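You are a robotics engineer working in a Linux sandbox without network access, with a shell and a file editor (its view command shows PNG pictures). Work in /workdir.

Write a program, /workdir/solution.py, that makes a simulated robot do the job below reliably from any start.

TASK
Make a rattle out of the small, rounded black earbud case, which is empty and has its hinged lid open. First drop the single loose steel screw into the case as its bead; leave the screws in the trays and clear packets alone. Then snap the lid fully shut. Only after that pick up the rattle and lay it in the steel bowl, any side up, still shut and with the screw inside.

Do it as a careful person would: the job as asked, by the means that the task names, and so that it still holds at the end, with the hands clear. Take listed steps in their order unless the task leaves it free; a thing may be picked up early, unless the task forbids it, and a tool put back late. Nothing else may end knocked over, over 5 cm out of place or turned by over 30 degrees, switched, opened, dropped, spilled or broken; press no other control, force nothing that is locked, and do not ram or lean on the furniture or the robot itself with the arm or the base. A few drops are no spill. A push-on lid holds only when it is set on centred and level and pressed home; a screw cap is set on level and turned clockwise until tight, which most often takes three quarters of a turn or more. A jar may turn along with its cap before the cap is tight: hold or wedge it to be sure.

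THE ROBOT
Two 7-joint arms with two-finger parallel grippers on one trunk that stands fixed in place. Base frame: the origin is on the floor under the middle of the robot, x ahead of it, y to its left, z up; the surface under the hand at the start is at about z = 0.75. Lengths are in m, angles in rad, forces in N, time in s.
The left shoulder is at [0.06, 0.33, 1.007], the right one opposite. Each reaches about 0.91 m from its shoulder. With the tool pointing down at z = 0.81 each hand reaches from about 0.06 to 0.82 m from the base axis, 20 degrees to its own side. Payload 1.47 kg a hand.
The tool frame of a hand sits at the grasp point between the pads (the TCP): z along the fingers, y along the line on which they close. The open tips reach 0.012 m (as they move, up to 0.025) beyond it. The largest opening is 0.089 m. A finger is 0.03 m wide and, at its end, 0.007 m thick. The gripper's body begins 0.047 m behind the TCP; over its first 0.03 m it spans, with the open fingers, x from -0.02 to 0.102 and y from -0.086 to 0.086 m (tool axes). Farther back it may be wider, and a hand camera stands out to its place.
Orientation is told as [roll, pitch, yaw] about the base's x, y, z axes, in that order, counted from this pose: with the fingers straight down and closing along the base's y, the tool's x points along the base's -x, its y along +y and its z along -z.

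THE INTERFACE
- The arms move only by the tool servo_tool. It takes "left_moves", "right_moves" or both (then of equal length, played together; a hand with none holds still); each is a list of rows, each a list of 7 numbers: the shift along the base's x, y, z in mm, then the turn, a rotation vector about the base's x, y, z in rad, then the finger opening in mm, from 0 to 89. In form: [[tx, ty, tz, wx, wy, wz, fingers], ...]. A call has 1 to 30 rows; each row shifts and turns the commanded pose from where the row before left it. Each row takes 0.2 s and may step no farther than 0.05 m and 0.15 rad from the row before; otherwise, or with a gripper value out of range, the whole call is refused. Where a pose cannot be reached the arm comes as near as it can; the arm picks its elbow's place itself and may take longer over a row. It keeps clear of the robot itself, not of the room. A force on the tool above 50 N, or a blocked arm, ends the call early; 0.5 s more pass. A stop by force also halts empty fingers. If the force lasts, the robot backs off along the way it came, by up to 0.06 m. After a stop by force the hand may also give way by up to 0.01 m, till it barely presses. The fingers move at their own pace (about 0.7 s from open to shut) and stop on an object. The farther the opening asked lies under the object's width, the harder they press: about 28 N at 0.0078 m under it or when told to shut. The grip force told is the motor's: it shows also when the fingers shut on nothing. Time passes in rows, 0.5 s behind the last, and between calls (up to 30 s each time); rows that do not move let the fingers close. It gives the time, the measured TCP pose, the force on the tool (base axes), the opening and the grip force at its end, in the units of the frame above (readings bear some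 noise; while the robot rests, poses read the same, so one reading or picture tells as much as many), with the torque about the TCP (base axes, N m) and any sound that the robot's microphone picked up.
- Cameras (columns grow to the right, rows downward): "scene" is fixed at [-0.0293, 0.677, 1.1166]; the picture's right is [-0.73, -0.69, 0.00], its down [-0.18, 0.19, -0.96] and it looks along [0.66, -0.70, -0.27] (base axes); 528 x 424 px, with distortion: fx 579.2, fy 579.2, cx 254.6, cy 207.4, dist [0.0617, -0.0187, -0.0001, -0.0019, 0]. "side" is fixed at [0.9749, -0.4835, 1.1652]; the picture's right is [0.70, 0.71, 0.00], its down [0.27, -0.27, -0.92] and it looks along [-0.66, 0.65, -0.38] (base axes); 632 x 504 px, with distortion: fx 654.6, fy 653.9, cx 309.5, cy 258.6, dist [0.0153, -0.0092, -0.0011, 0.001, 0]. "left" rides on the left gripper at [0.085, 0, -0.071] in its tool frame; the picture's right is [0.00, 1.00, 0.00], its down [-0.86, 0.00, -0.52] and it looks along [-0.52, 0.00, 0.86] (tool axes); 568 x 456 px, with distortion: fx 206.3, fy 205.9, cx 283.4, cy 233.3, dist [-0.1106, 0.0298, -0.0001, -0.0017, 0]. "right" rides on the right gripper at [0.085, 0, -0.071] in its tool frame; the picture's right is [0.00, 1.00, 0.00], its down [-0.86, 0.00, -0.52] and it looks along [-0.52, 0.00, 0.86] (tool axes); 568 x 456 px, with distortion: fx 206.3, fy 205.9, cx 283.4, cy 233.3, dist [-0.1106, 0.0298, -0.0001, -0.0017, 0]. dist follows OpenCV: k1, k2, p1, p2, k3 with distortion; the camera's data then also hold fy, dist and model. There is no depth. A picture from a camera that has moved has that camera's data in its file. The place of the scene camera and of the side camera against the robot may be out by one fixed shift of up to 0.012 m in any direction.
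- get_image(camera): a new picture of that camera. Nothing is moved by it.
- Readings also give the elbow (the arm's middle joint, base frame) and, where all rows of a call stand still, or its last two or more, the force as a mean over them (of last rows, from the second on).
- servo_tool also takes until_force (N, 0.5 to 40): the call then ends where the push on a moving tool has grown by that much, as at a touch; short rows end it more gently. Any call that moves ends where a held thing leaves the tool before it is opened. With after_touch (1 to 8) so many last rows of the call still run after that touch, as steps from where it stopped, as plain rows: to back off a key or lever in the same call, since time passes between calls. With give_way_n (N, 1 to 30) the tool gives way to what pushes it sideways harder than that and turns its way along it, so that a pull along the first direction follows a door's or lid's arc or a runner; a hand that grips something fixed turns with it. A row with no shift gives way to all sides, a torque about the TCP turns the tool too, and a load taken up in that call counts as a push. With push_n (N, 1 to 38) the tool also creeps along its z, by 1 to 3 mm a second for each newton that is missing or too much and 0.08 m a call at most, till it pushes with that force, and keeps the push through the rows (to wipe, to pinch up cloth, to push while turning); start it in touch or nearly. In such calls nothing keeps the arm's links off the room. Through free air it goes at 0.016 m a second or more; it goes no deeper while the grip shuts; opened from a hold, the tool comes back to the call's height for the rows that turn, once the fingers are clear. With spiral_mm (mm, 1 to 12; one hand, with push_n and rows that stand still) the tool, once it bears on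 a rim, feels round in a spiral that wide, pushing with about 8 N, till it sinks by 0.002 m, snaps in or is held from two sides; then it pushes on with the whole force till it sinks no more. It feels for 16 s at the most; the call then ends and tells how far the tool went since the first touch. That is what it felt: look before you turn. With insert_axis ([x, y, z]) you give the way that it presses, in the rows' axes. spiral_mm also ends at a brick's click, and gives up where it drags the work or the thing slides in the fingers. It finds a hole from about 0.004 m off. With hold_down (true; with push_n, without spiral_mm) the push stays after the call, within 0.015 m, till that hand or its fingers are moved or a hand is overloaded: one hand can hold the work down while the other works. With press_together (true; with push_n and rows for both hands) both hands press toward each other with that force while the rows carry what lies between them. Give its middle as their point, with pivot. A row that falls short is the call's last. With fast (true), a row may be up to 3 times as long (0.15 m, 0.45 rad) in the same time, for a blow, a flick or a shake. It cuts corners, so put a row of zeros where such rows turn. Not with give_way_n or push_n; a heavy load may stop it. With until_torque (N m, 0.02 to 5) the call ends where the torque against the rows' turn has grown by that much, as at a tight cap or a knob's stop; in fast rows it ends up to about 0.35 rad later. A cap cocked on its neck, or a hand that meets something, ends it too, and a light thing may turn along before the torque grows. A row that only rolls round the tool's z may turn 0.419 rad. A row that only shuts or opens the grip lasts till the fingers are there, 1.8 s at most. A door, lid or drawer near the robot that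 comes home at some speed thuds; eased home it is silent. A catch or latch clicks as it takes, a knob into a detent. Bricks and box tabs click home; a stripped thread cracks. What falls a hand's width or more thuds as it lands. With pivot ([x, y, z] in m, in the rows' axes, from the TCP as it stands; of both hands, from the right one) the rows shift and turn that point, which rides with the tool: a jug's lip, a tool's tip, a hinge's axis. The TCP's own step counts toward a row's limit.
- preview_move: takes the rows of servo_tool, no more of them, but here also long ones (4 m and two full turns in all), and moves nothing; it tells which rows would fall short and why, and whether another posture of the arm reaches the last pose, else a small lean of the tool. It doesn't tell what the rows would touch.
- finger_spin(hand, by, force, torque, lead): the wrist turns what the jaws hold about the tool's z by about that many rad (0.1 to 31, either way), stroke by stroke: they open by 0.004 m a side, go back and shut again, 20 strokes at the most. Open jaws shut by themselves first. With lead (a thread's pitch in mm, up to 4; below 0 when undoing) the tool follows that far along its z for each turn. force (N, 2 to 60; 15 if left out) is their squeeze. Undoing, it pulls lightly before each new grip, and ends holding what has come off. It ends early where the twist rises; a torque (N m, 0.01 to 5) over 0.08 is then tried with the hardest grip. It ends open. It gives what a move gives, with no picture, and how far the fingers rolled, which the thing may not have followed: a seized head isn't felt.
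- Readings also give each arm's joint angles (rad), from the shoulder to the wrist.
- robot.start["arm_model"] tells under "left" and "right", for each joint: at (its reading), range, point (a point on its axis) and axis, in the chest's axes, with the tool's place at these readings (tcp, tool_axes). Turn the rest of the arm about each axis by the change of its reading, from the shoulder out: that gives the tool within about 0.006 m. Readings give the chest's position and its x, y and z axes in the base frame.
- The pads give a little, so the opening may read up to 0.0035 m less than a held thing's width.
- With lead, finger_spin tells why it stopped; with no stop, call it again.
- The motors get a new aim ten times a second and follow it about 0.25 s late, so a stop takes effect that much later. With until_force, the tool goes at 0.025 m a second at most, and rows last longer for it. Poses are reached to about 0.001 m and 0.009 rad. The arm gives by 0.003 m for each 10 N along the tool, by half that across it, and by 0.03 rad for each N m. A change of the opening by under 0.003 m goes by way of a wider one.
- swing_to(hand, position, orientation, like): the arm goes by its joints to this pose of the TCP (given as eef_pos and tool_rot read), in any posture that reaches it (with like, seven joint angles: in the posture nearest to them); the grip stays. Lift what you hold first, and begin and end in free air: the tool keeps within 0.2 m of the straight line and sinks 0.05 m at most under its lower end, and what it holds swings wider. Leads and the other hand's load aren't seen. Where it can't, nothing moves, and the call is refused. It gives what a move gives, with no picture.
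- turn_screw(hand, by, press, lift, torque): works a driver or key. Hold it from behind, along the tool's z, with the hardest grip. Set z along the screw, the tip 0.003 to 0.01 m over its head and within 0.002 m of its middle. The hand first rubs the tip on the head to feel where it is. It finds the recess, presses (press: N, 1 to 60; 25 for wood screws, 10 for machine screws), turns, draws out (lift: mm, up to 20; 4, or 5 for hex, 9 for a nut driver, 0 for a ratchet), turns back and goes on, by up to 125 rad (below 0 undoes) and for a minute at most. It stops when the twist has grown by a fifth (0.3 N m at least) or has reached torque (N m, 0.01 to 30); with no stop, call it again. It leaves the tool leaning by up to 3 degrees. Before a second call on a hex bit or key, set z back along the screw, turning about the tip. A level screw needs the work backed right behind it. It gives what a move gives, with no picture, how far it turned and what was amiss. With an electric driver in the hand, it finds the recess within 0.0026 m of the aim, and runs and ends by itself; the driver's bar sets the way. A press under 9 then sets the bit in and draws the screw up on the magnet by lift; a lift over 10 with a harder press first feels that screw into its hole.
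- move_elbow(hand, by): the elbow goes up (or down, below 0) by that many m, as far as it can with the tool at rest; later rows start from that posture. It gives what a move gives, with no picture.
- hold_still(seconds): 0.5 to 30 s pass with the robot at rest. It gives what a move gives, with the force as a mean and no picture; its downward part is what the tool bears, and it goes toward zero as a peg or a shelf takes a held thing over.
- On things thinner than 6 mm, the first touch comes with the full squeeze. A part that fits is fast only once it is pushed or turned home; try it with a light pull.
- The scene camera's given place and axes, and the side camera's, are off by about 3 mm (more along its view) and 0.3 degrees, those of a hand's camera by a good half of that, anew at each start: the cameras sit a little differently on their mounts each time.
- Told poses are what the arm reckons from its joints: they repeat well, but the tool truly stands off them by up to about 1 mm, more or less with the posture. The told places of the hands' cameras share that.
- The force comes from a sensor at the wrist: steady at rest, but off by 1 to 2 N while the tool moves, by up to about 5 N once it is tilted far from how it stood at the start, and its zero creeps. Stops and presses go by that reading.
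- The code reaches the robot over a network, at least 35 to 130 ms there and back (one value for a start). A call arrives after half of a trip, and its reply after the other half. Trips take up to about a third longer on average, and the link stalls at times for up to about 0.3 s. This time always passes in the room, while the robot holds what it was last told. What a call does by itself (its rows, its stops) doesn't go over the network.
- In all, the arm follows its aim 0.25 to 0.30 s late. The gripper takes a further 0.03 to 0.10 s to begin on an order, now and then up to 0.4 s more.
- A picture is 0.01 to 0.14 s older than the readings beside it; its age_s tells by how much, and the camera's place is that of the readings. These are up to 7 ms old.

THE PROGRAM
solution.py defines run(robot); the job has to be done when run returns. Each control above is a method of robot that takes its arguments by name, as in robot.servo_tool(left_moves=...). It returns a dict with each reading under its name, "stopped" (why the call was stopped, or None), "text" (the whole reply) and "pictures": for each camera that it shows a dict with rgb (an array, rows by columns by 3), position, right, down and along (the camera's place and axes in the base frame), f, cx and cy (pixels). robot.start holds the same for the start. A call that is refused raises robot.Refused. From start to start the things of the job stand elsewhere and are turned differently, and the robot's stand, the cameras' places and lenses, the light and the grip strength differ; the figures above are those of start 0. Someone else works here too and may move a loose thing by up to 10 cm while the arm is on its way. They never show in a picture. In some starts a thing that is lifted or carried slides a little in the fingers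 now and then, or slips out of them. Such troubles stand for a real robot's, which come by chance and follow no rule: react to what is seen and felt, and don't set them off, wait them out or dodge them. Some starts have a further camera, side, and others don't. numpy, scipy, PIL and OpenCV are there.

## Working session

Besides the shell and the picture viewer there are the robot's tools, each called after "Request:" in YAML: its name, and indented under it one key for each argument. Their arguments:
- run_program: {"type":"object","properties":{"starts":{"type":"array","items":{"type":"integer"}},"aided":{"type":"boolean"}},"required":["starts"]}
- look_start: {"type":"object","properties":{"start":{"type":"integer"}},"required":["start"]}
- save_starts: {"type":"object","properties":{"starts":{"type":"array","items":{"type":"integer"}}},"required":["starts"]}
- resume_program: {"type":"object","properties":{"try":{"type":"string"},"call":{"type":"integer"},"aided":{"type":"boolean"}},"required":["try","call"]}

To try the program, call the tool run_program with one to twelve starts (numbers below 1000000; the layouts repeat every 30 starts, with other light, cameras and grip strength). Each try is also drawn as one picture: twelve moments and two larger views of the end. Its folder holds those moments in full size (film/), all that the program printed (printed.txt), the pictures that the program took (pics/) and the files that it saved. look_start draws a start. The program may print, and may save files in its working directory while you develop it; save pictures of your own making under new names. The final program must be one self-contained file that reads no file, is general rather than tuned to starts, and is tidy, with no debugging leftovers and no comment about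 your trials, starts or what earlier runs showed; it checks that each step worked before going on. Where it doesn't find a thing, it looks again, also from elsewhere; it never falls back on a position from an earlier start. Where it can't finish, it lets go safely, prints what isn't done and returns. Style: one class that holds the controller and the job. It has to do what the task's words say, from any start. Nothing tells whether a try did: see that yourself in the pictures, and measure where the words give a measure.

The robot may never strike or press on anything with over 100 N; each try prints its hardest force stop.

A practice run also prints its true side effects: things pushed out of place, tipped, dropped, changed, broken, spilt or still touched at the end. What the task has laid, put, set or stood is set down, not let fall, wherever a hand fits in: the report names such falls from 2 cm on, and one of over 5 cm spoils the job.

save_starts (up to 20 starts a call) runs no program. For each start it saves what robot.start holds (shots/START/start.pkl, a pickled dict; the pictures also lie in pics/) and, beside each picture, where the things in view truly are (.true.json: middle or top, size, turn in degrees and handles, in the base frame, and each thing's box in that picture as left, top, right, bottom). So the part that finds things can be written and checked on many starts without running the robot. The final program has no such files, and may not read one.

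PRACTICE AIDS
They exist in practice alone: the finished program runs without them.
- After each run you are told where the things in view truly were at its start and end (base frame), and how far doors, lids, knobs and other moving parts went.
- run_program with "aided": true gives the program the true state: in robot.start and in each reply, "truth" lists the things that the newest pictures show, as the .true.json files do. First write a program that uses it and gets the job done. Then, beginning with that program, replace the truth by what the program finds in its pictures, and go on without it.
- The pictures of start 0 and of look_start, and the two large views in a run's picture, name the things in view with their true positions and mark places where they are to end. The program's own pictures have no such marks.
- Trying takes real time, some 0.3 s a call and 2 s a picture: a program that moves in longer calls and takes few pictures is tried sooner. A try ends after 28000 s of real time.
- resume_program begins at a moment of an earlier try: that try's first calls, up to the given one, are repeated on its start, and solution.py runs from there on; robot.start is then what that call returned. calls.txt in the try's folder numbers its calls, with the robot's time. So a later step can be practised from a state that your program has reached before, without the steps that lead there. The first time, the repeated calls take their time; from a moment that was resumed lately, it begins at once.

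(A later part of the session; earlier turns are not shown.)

```bash
cd /workdir && sed -n 401,790p solution.py
```

```text
                    self.place[thing] = found.xy
                    return found
                guesses = [found] if found else self.guesses(thing, picture, spot)
                if not guesses or np.linalg.norm(guesses[0].xy - last) > 0.13:
                    break
                spot = guesses[0].xy
        return None

    def examine(self, thing, xy):
        """Centres a camera over what seems to be the thing; None if that is something else."""
        if not self.use_hand_at(xy):
            return None
        for _ in range(4):
            found = self.sighting(thing, self.look(xy), xy)
            if found is None:
                return None
            centred = np.linalg.norm(found.xy - xy) < 0.010
            xy = found.xy
            if centred and self.hand not in self.camera_error:
                found = self.calibrate(thing, found)
            if centred and found:
                self.place[thing] = found.xy
                return found
        return None

    def calibrate(self, thing, first):
        """Measures the hand camera's offset, which turns with the tool, by a second, turned look."""
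        yaw = first.picture["yaw"] + math.radians(105) * SIDE[self.hand]
        second = self.sighting(thing, self.look(first.xy, yaw), first.xy)
        if second is None:
            return None
        turned = np.exp(1j * first.picture["yaw"]) - np.exp(1j * second.picture["yaw"])
        error = complex(*(first.xy - second.xy)) / turned
        if abs(error) > 0.006:
            return None
        self.camera_error[self.hand] = error
        return self.sighting(thing, self.corrected(first.picture), first.xy)

    def look(self, xy, yaw=None, height=CARRY_HEIGHT):
        """Takes a picture with the working hand's camera straight above a spot."""
        if yaw is None:
            yaw = self.bearing(xy) + math.pi
        self.move(xy + CAMERA_OFFSET * self.heading(yaw), height, yaw)
        picture = dict(self.robot.get_image(camera=self.hand)["pictures"][self.hand])
        picture["yaw"] = self.reading[self.hand + "_tool_rot"][2]
        return self.corrected(picture)

    def corrected(self, picture):
        error = self.camera_error.get(self.hand, 0j) * np.exp(1j * picture["yaw"])
        return dict(picture, position=np.array(picture["position"]) - [error.real, error.imag, 0])

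    # ------------------------------------------------------------------- vision

    def guesses(self, thing, picture, centre):
        """The few places in a whole picture where the thing may be, the likeliest first."""
        kept = []
        for guess in self.detect(thing, picture, np.asarray(centre), (0.2, 0.3)):
            if guess.score > LIKELY[thing] and all(np.linalg.norm(guess.xy - other.xy) > 0.015 for other in kept):
                kept.append(guess)
        return kept[:3]

    def sighting(self, thing, picture, centre):
        """The thing's exact pose, if a close picture shows it near the given centre."""
        found = self.detect(thing, picture, centre, 0.04)
        if not found:
            return None
        best = found[0]
        if thing == "screw":
            best = self.find_screws(picture, best.xy, 0.004, 0.0005, 5)[0]
            best.ground = TABLE
        elif thing == "case":
            opened = self.refine(picture, self.open_shape, best.xy)
            shut = (self.refine(picture, shape, found[0].xy) for shape in self.shut_shapes)
            best = opened if opened.score > SURE["case"] else max(shut, key=lambda match: match.score)
            best.open = best is opened
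        best.picture = picture
        return best if best.score > SURE[thing] else None

    def detect(self, thing, picture, centre, half):
        """Rough poses of the thing within half of the centre, the best match first."""
        if thing == "screw":
            found = self.find_screws(picture, centre, half, 0.001, 10)
            return [guess for guess in found if np.linalg.norm(guess.xy - self.place.get("case", 0)) > 0.023]
        if thing == "bowl":
            return self.find_shapes(picture, self.bowl_shape, centre, half, 0.001, [0.0])
        turns = np.radians(np.arange(0, 360, 7.5))
        shapes = [self.open_shape[:1]] + (self.shut_shapes if self.screw_inside else [])
        found = [guess for shape in shapes for guess in self.find_shapes(picture, shape, centre, half, 0.00125, turns)]
        return sorted((guess for guess in found if self.is_black(picture, guess)), key=lambda guess: -guess.score)

    def clutter(self, pictures, xy):
        """How much the bench's colours vary round a spot; what no picture shows counts as cluttered."""
        views = (self.top_view(picture, xy, TABLE, 0.075, 0.005) for picture in pictures)
        view, seen = max(views, key=lambda pair: pair[1].sum())
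        return view.std((0, 1)).sum() + 2 * (1 - seen.mean())

    def is_black(self, picture, guess):
        view = self.top_view(picture, guess.xy, SHUT_TOP, (0.019, 0.011), 0.001, guess.turn)[0]
        return np.exp(np.percentile(view.max(2), 25)) - BLACK_LEVEL < 115

    def refine(self, picture, shape, xy):
        best = SimpleNamespace(xy=xy, turn=0.0, score=0.0)
        for half, step, degrees in ((0.012, 0.001, range(0, 360, 6)), (0.003, 0.0005, range(-6, 7))):
            found = self.find_shapes(picture, shape, best.xy, half, step, best.turn + np.radians(degrees))
            best = found[0] if found else best
        return best

    def screw_on_case(self, case):
        """The screw, if it was let go there and lies in or on the case: what is brighter than before."""
        empty = self.empty_case
        miss = np.linalg.norm(self.place["screw"] - empty.xy) if empty else math.inf
        if miss > 0.05:
            return None
        case = self.sighting("case", self.look(case.xy, self.yaw_near(case.xy, empty.picture["yaw"])), case.xy) or case
        step, half = 0.0004, np.array([0.028, 0.021])
        now, before = (self.top_view(seen.picture, seen.xy, CASE_TOP, half, step, seen.turn)[0][..., 2].copy()
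                       for seen in (case, empty))
        before = self.aligned(before, now)
        gain = now - cv2.dilate(before, np.ones((3, 3), np.uint8)) - np.median(now - before)
        edge = self.outline(-26, 25, 19, 8, 19)[:, 0]
        top = cv2.fillPoly(np.zeros(gain.shape, np.uint8), [np.int32((np.c_[edge.real, edge.imag] + half) / step)], 1)
        labels, count = ndimage.label(gain * top > 0.25)
        if count == 0:
            return None
        brightest = 1 + np.argmax(ndimage.sum(gain ** 2, labels, range(1, count + 1)))
        points = np.argwhere(labels == brightest)[:, ::-1] * step - half
        inside = bool(np.all(abs(points) < WELLS_HALF))
        if len(points) * step ** 2 < (8e-6 if inside and miss < 0.015 else 25e-6):
            return None
        u, v = points.mean(0)
        axis = np.linalg.svd(points - (u, v), full_matrices=False)[2][0]
        return SimpleNamespace(xy=case.xy + u * self.heading(case.turn) + v * self.heading(case.turn + math.pi / 2),
                               turn=case.turn + math.atan2(axis[1], axis[0]), ground=CASE_TOP, inside=inside)

    @staticmethod
    def aligned(view, target):
        """A view, shifted and turned by the little that makes it cover the target."""
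        warp = np.eye(2, 3, dtype=np.float32)
        try:
            warp = cv2.findTransformECC(target, view, warp.copy(), cv2.MOTION_EUCLIDEAN, (3, 30, 1e-4), None, 5)[1]
        except cv2.error:
            return view
        return cv2.warpAffine(view, warp, view.shape[::-1], flags=cv2.INTER_LINEAR | cv2.WARP_INVERSE_MAP,
                              borderMode=cv2.BORDER_REPLICATE)

    def find_screws(self, picture, centre, half, step, degrees):
        """Bars of a screw's size that are brighter or less brown than all around them, on a plain ground."""
        mm = 0.001 / step
        margin = round(30 * mm)
        view, seen = self.top_view(picture, centre, TABLE + 0.003, np.add(half, margin * step), step)
        steely = 3 * view[..., 2] - 2 * view[..., 0]
        soft = cv2.GaussianBlur(steely, (0, 0), 0.8 * mm)
        y, x = np.mgrid[-margin:margin + 1, -margin:margin + 1] / mm
        near = np.s_[margin // 2:-(margin // 2), margin // 2:-(margin // 2)]
        turns, contrasts = np.radians(np.arange(0, 180, degrees)), []
        for turn in turns:
            along = (x * math.cos(turn) + y * math.sin(turn))[near]
            across = (y * math.cos(turn) - x * math.sin(turn))[near]
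            ring = abs(np.hypot(np.maximum(abs(along) - 8.5, 0), across) - 5.5) < 0.7 / mm
            around = cv2.dilate(soft, np.uint8(ring))
            kernels = [np.exp(-((along - offset) / 2.8) ** 4 - across ** 2) for offset in (-6, 0, 6)]
            thirds = [cv2.filter2D(steely, -1, kernel / kernel.sum()) - around for kernel in kernels]
            least = np.min(thirds, 0)
            contrasts.append(np.minimum((least + np.mean(thirds, 0)) / 2, 3 * least))
        levels = np.uint8(np.clip((soft - 2) * 60, 0, 255))
        detail = cv2.absdiff(levels, cv2.medianBlur(levels, 2 * round(6 * mm) + 1)) / 60
        ground = (np.hypot(x, y) > 12) & (np.hypot(x, y) < 28)
        roughness = cv2.filter2D(detail, -1, ground / ground.sum())
        seen = cv2.erode(np.uint8(seen), np.ones((round(18 * mm),) * 2, np.uint8))
        scores = np.array(contrasts) * seen / (roughness + 0.02)
        return self.peaks(scores[:, margin:-margin, margin:-margin], turns, centre, step)

    def find_shapes(self, picture, shape, centre, half, step, turns):
        """Poses at which the picture's edges run along a shape: a list of (height, edge points)."""
        margin = round(max(abs(edge[:, 0]).max() for _, edge in shape) / step) + 1
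        count = sum(len(edge) for _, edge in shape)
        scores = 0
        for height, edge in shape:
            view, seen = self.top_view(picture, centre, height, np.add(half, margin * step), step)
            field = self.edge_field(view, step) * seen[..., None]
            layers = []
            for turn in turns:
                cells = np.round(edge[:, 0] * np.exp(1j * turn) / step) + margin * (1 + 1j)
                kernel = np.zeros((2 * margin + 1,) * 2, complex)
                np.add.at(kernel, (cells.imag.astype(int), cells.real.astype(int)), edge[:, 1] * np.exp(2j * turn))
                kernel = np.float32(np.dstack([kernel.real, kernel.imag])) / count
                layers.append(cv2.matchTemplate(field, kernel, cv2.TM_CCORR))
            scores = scores + np.array(layers)
        return self.peaks(scores, turns, centre, step)

    @staticmethod
    def peaks(scores, turns, centre, step):
        """The best separate poses in a stack of score maps, one map for each turn."""
        best = scores.max(0)
        cells = np.argwhere(best == ndimage.maximum_filter(best, 2 * round(0.015 / step) + 1))
        cells = cells[np.argsort(-best[tuple(cells.T)])[:5]]
        middle = (np.array(best.shape) - 1) / 2
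        return [SimpleNamespace(xy=centre + step * (cell - middle)[::-1], score=float(best[tuple(cell)]),
                                turn=float(turns[scores[:, cell[0], cell[1]].argmax()])) for cell in cells]

    @staticmethod
    def edge_field(view, step):
        """Edge normals as vectors of twice their angle, of length near 1 where the edge is distinct."""
        smooth = cv2.GaussianBlur(view, (0, 0), max(0.6, 0.0006 / step))
        slope = (cv2.Sobel(smooth, -1, 1, 0) + 1j * cv2.Sobel(smooth, -1, 0, 1)) * (0.001 / step / 8)
        field = (slope ** 2).mean(2)
        field /= abs(field) + 0.025 ** 2
        return cv2.GaussianBlur(np.float32(np.dstack([field.real, field.imag])), (0, 0), 0.8)

    @classmethod
    def top_view(cls, picture, centre, height, half, step, turn=0.0):
        """A picture's log brightness resampled on a level grid, and the cells that it shows."""
        columns, rows = np.round(np.broadcast_to(half, 2) / step).astype(int)
        v, u = np.mgrid[-rows:rows + 1, -columns:columns + 1] * step
        xy = centre + u[..., None] * cls.heading(turn) + v[..., None] * cls.heading(turn + math.pi / 2)
        rays = np.dstack([xy, np.full_like(u, height)]) - picture["position"]
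        depth = np.maximum(rays @ picture["along"], 0.001)
        a, b = rays @ picture["right"] / depth, rays @ picture["down"] / depth
        k1, k2, p1, p2, k3 = picture["dist"]
        r2 = np.minimum(a * a + b * b, 9.0)
        radial = 1 + r2 * (k1 + r2 * (k2 + r2 * k3))
        column = picture["cx"] + picture["f"] * (a * radial + 2 * p1 * a * b + p2 * (r2 + 2 * a * a))
        row = picture["cy"] + picture["fy"] * (b * radial + p1 * (r2 + 2 * b * b) + 2 * p2 * a * b)
        rgb = np.float32(picture["rgb"])
        view = cv2.remap(rgb, np.float32(column), np.float32(row), cv2.INTER_CUBIC, borderMode=cv2.BORDER_REPLICATE)
        clear_of_fingers = b < 0.07
        seen = (column > 1) & (column < rgb.shape[1] - 2) & (row > 1) & clear_of_fingers
        return np.log(np.maximum(view, 0) + BLACK_LEVEL), seen

    @classmethod
    def outline(cls, u_low, u_high, half_v, radius_low, radius_high):
        """The edge points of a rounded rectangle, given in mm with a corner radius for each end."""
        corners = [(u_high - radius_high, half_v - radius_high, radius_high),
                   (u_low + radius_low, half_v - radius_low, radius_low),
                   (u_low + radius_low, radius_low - half_v, radius_low),
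                   (u_high - radius_high, radius_high - half_v, radius_high)]
        path = [(u, v) + radius * cls.heading(angle) for quarter, (u, v, radius) in enumerate(corners)
                for angle in np.linspace(quarter, quarter + 1, 9) * math.pi / 2]
        return cls.edge_points(path + path[:1])

    @classmethod
    def side_outline(cls, half_length):
        """The edge points of the shut case when it stands on a side: its outline and the lid's seam."""
        seam = [cls.edge_points([(3 - half_length, v), (half_length - 3, v)]) for v in (-1.5, -3.5)]
        return np.vstack([cls.outline(-half_length, half_length, 13.5, 4, 4), *seam])

    @staticmethod
    def edge_points(path_mm):
        """Even points along a path: rows of their place and their squared normal, as complex numbers."""
        corners = np.array(path_mm) @ [1, 1j]
        lengths = np.r_[0, np.cumsum(abs(np.diff(corners)))]
        points = np.interp(np.arange(0, lengths[-1], 0.5), lengths, corners)
        tangents = np.diff(points)
        return np.c_[(points[1:] + points[:-1]) / 2000, -(tangents / abs(tangents)) ** 2]

    # ------------------------------------------------------------------- motion

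    def prepare_arms(self):
        """Parks both arms with the elbow up and the wrist in the middle of its range."""
        for hand, side in SIDE.items():
            self.hand = hand
            bearing = self.bearing(PARK[hand])
            try:
                self.reading = self.robot.swing_to(
                    hand=hand, position=[*map(float, PARK[hand]), PARK_HEIGHT],
                    orientation=[0.0, 0.0, math.remainder(bearing + math.pi, math.tau)],
                    like=[-side * bearing, 0.0, 0.0, 2.0, 0.0, 1.3, 0.0])
            except self.robot.Refused:
                self.park()
            self.grip(0)
        self.hand = None

    def use(self, hand):
        """Makes this the working hand; the other one is parked out of its way."""
        if self.hand not in (None, hand):
            self.park()
        self.hand = hand

    def use_hand_at(self, xy):
        """Keeps the working hand if it reaches the spot, else changes; False if neither can look there."""
        if not self.reaches(self.hand, xy):
            self.use(self.nearer_hand(xy))
        return self.reaches(self.hand, xy, REACH + CAMERA_OFFSET)

    def park(self):
        self.move(self.position()[:2], max(self.position()[2], SURVEY_HEIGHT - 0.03))
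        self.move(PARK[self.hand], PARK_HEIGHT, self.bearing(PARK[self.hand]) + math.pi)

    def clear_hands(self):
        if self.hand is None:
            return
        if self.holding():
            thing = "case" if self.screw_inside else "screw"
            self.rise()
            self.put_down(thing, self.place[thing])
        self.park()

    def move(self, xy, height, yaw=None, opening_mm=None, step=0.035, **guard):
        """Moves the working hand in a straight line; False if a stop ended the move early."""
        if opening_mm is not None:
            self.opening_mm[self.hand] = opening_mm
        while True:
            start = self.position()
            roll, pitch, start_yaw = self.reading[self.hand + "_tool_rot"]
            shift = np.array([*xy, height]) - start
            turn = 0.0
            if yaw is not None:
                turn = self.unwound(xy, yaw) - self.unwound(start[:2], start_yaw)
            count = max(1, math.ceil(np.linalg.norm(shift) / step), math.ceil(abs(turn) / 0.13))
            rows = np.tile([*shift / count * 1000, 0, 0, turn / count, self.opening_mm[self.hand]],
                           (min(count, MAX_ROWS), 1))
            lean = Rotation.from_euler("z", start_yaw).apply([roll, pitch, 0])
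            rows[0, 3:5] = np.clip(-lean[:2], -0.04, 0.04)
            self.reading = self.robot.servo_tool(**{self.hand + "_moves": rows.tolist()}, **guard)
            if self.reading["stopped"]:
                return False
            if count <= MAX_ROWS or np.linalg.norm(self.position() - start) < 0.001:
                return True

    def touch_down(self, xy, expected, force):
        """Sinks until the hand or its load touches, and gives the height; an early touch is felt twice."""
        for _ in range(2):
            self.move(xy, expected - 0.010, step=0.003, until_force=force)
            if self.position()[2] < expected + 0.005:
                break
        return self.position()[2]

    def rise(self):
        xy = self.position()[:2]
        if not self.move(xy, CARRY_HEIGHT, step=0.015):
            self.move(xy, CARRY_HEIGHT)

    def grip(self, opening_mm):
        self.opening_mm[self.hand] = opening_mm
        row = [0.0] * 6 + [float(opening_mm)]
        self.reading = self.robot.servo_tool(**{self.hand + "_moves": [row]})

    def holding(self):
        lost = "left the tool" in (self.reading["stopped"] or "")
        return self.gap() * 1000 > self.opening_mm[self.hand] + 1 and not lost

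    def gap(self):
        return self.reading[self.hand + "_finger_gap"]

    def position(self):
        return np.array(self.reading[self.hand + "_eef_pos"])

    def bearing(self, xy):
        """The direction from the working hand's shoulder to a spot."""
        x, y = xy - SHOULDER[self.hand]
        return math.atan2(y, x)

    def unwound(self, xy, yaw):
        """A yaw, counted the way the wrist turns: within one turn from the bearing."""
        return self.bearing(xy) + (yaw - self.bearing(xy)) % math.tau

    def yaw_along(self, xy, axis):
        """Of the two yaws that set the fingers' width along an axis, the easier one for the wrist."""
        easiest = self.bearing(xy) + math.pi
        return easiest + math.remainder(axis - easiest, math.pi)

    def yaw_near(self, xy, wish):
        """The yaw nearest to the wished one that keeps the wrist well within its range."""
        easiest = self.bearing(xy) + math.pi
        return easiest + float(np.clip(math.remainder(wish - easiest, math.tau), -1.9, 1.9))

    @staticmethod
    def reaches(hand, xy, reach=REACH):
        return np.linalg.norm(xy - SHOULDER[hand]) <= reach

    @staticmethod
    def nearer_hand(xy):
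        return "left" if xy[1] > 0 else "right"

    @staticmethod
    def heading(angle):
        return np.array([math.cos(angle), math.sin(angle)])


def run(robot):
    RattleJob(robot).run()
```

View /workdir/dev/inside.png

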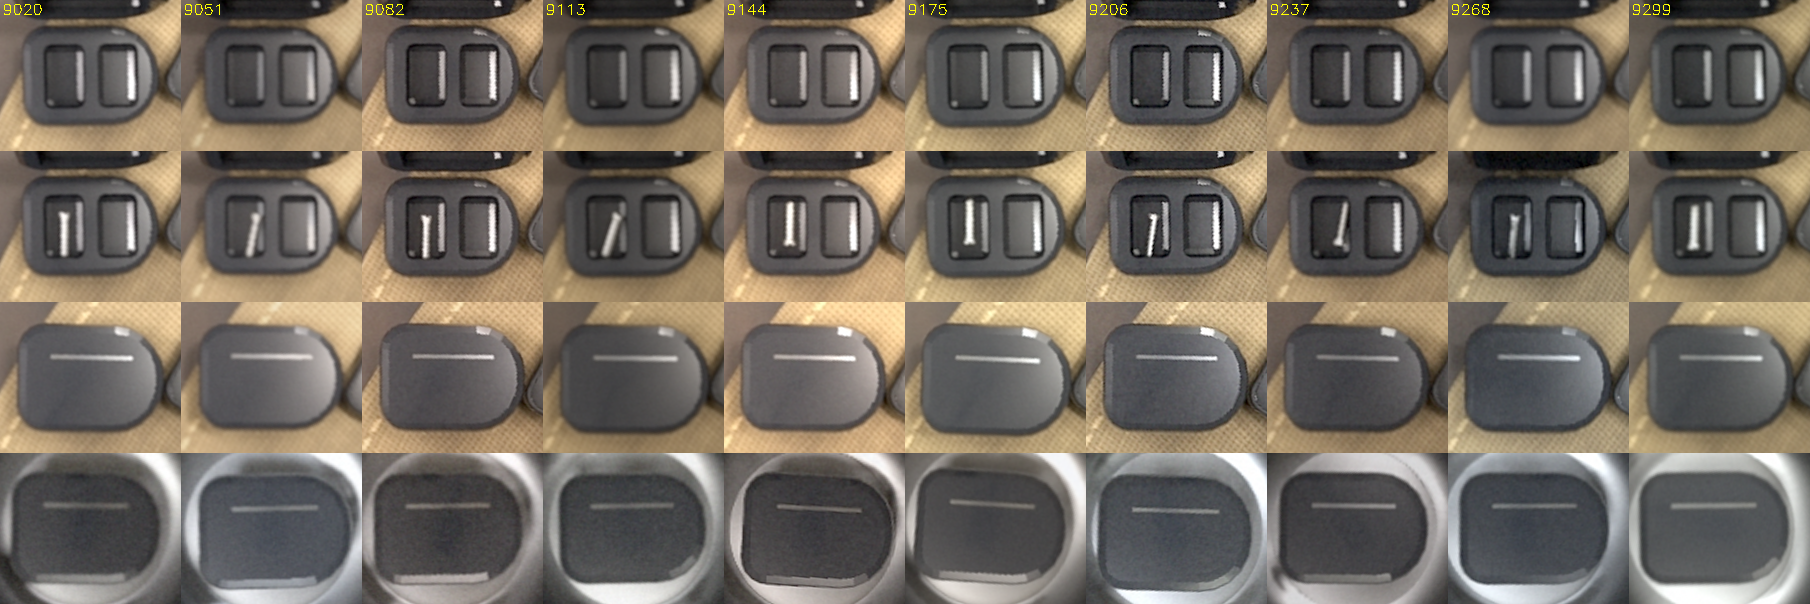

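View /workdir/runs/039_start9020/film.png

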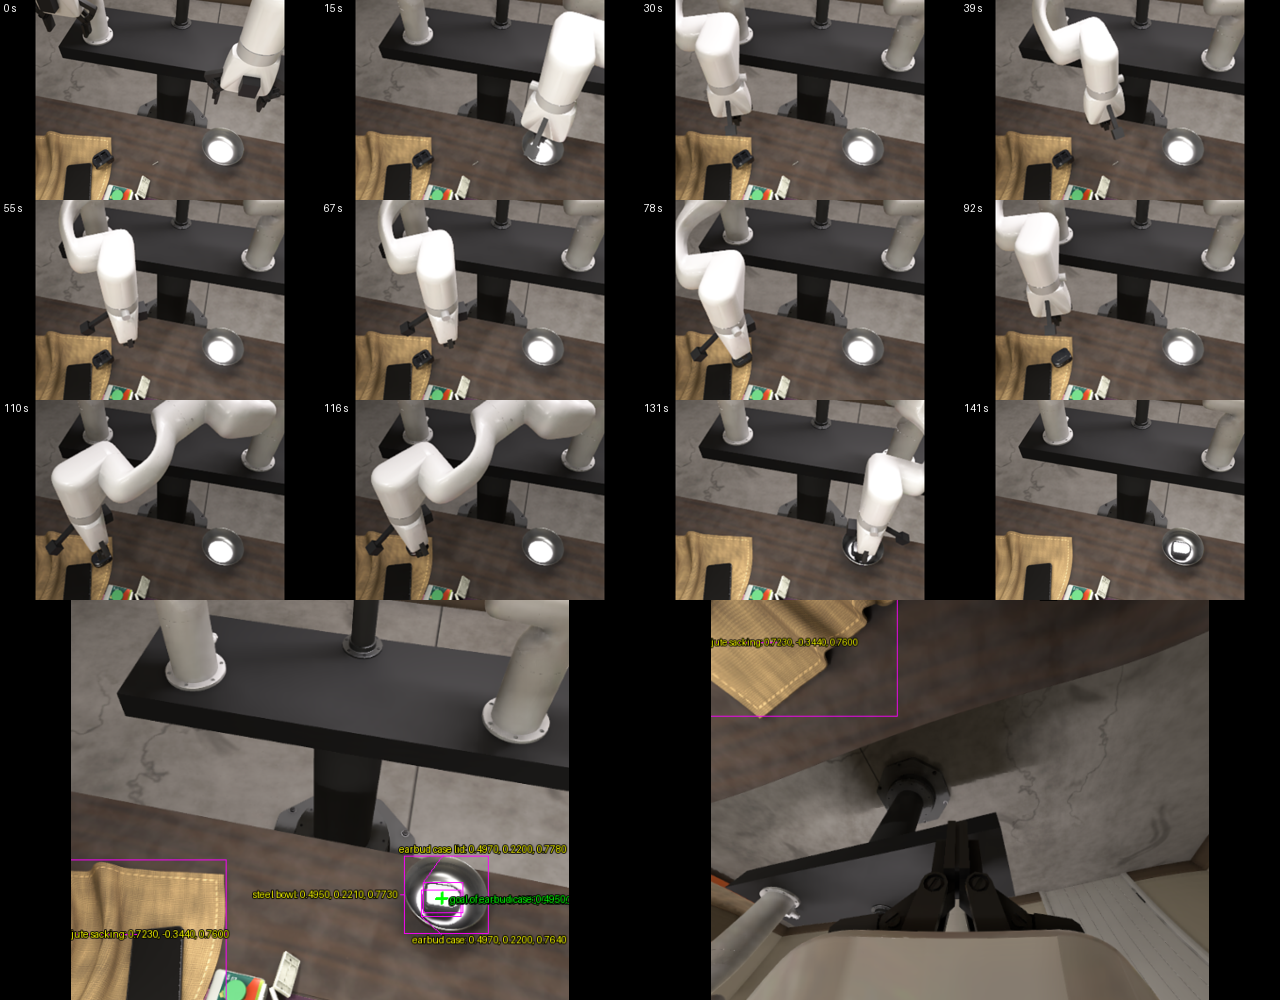

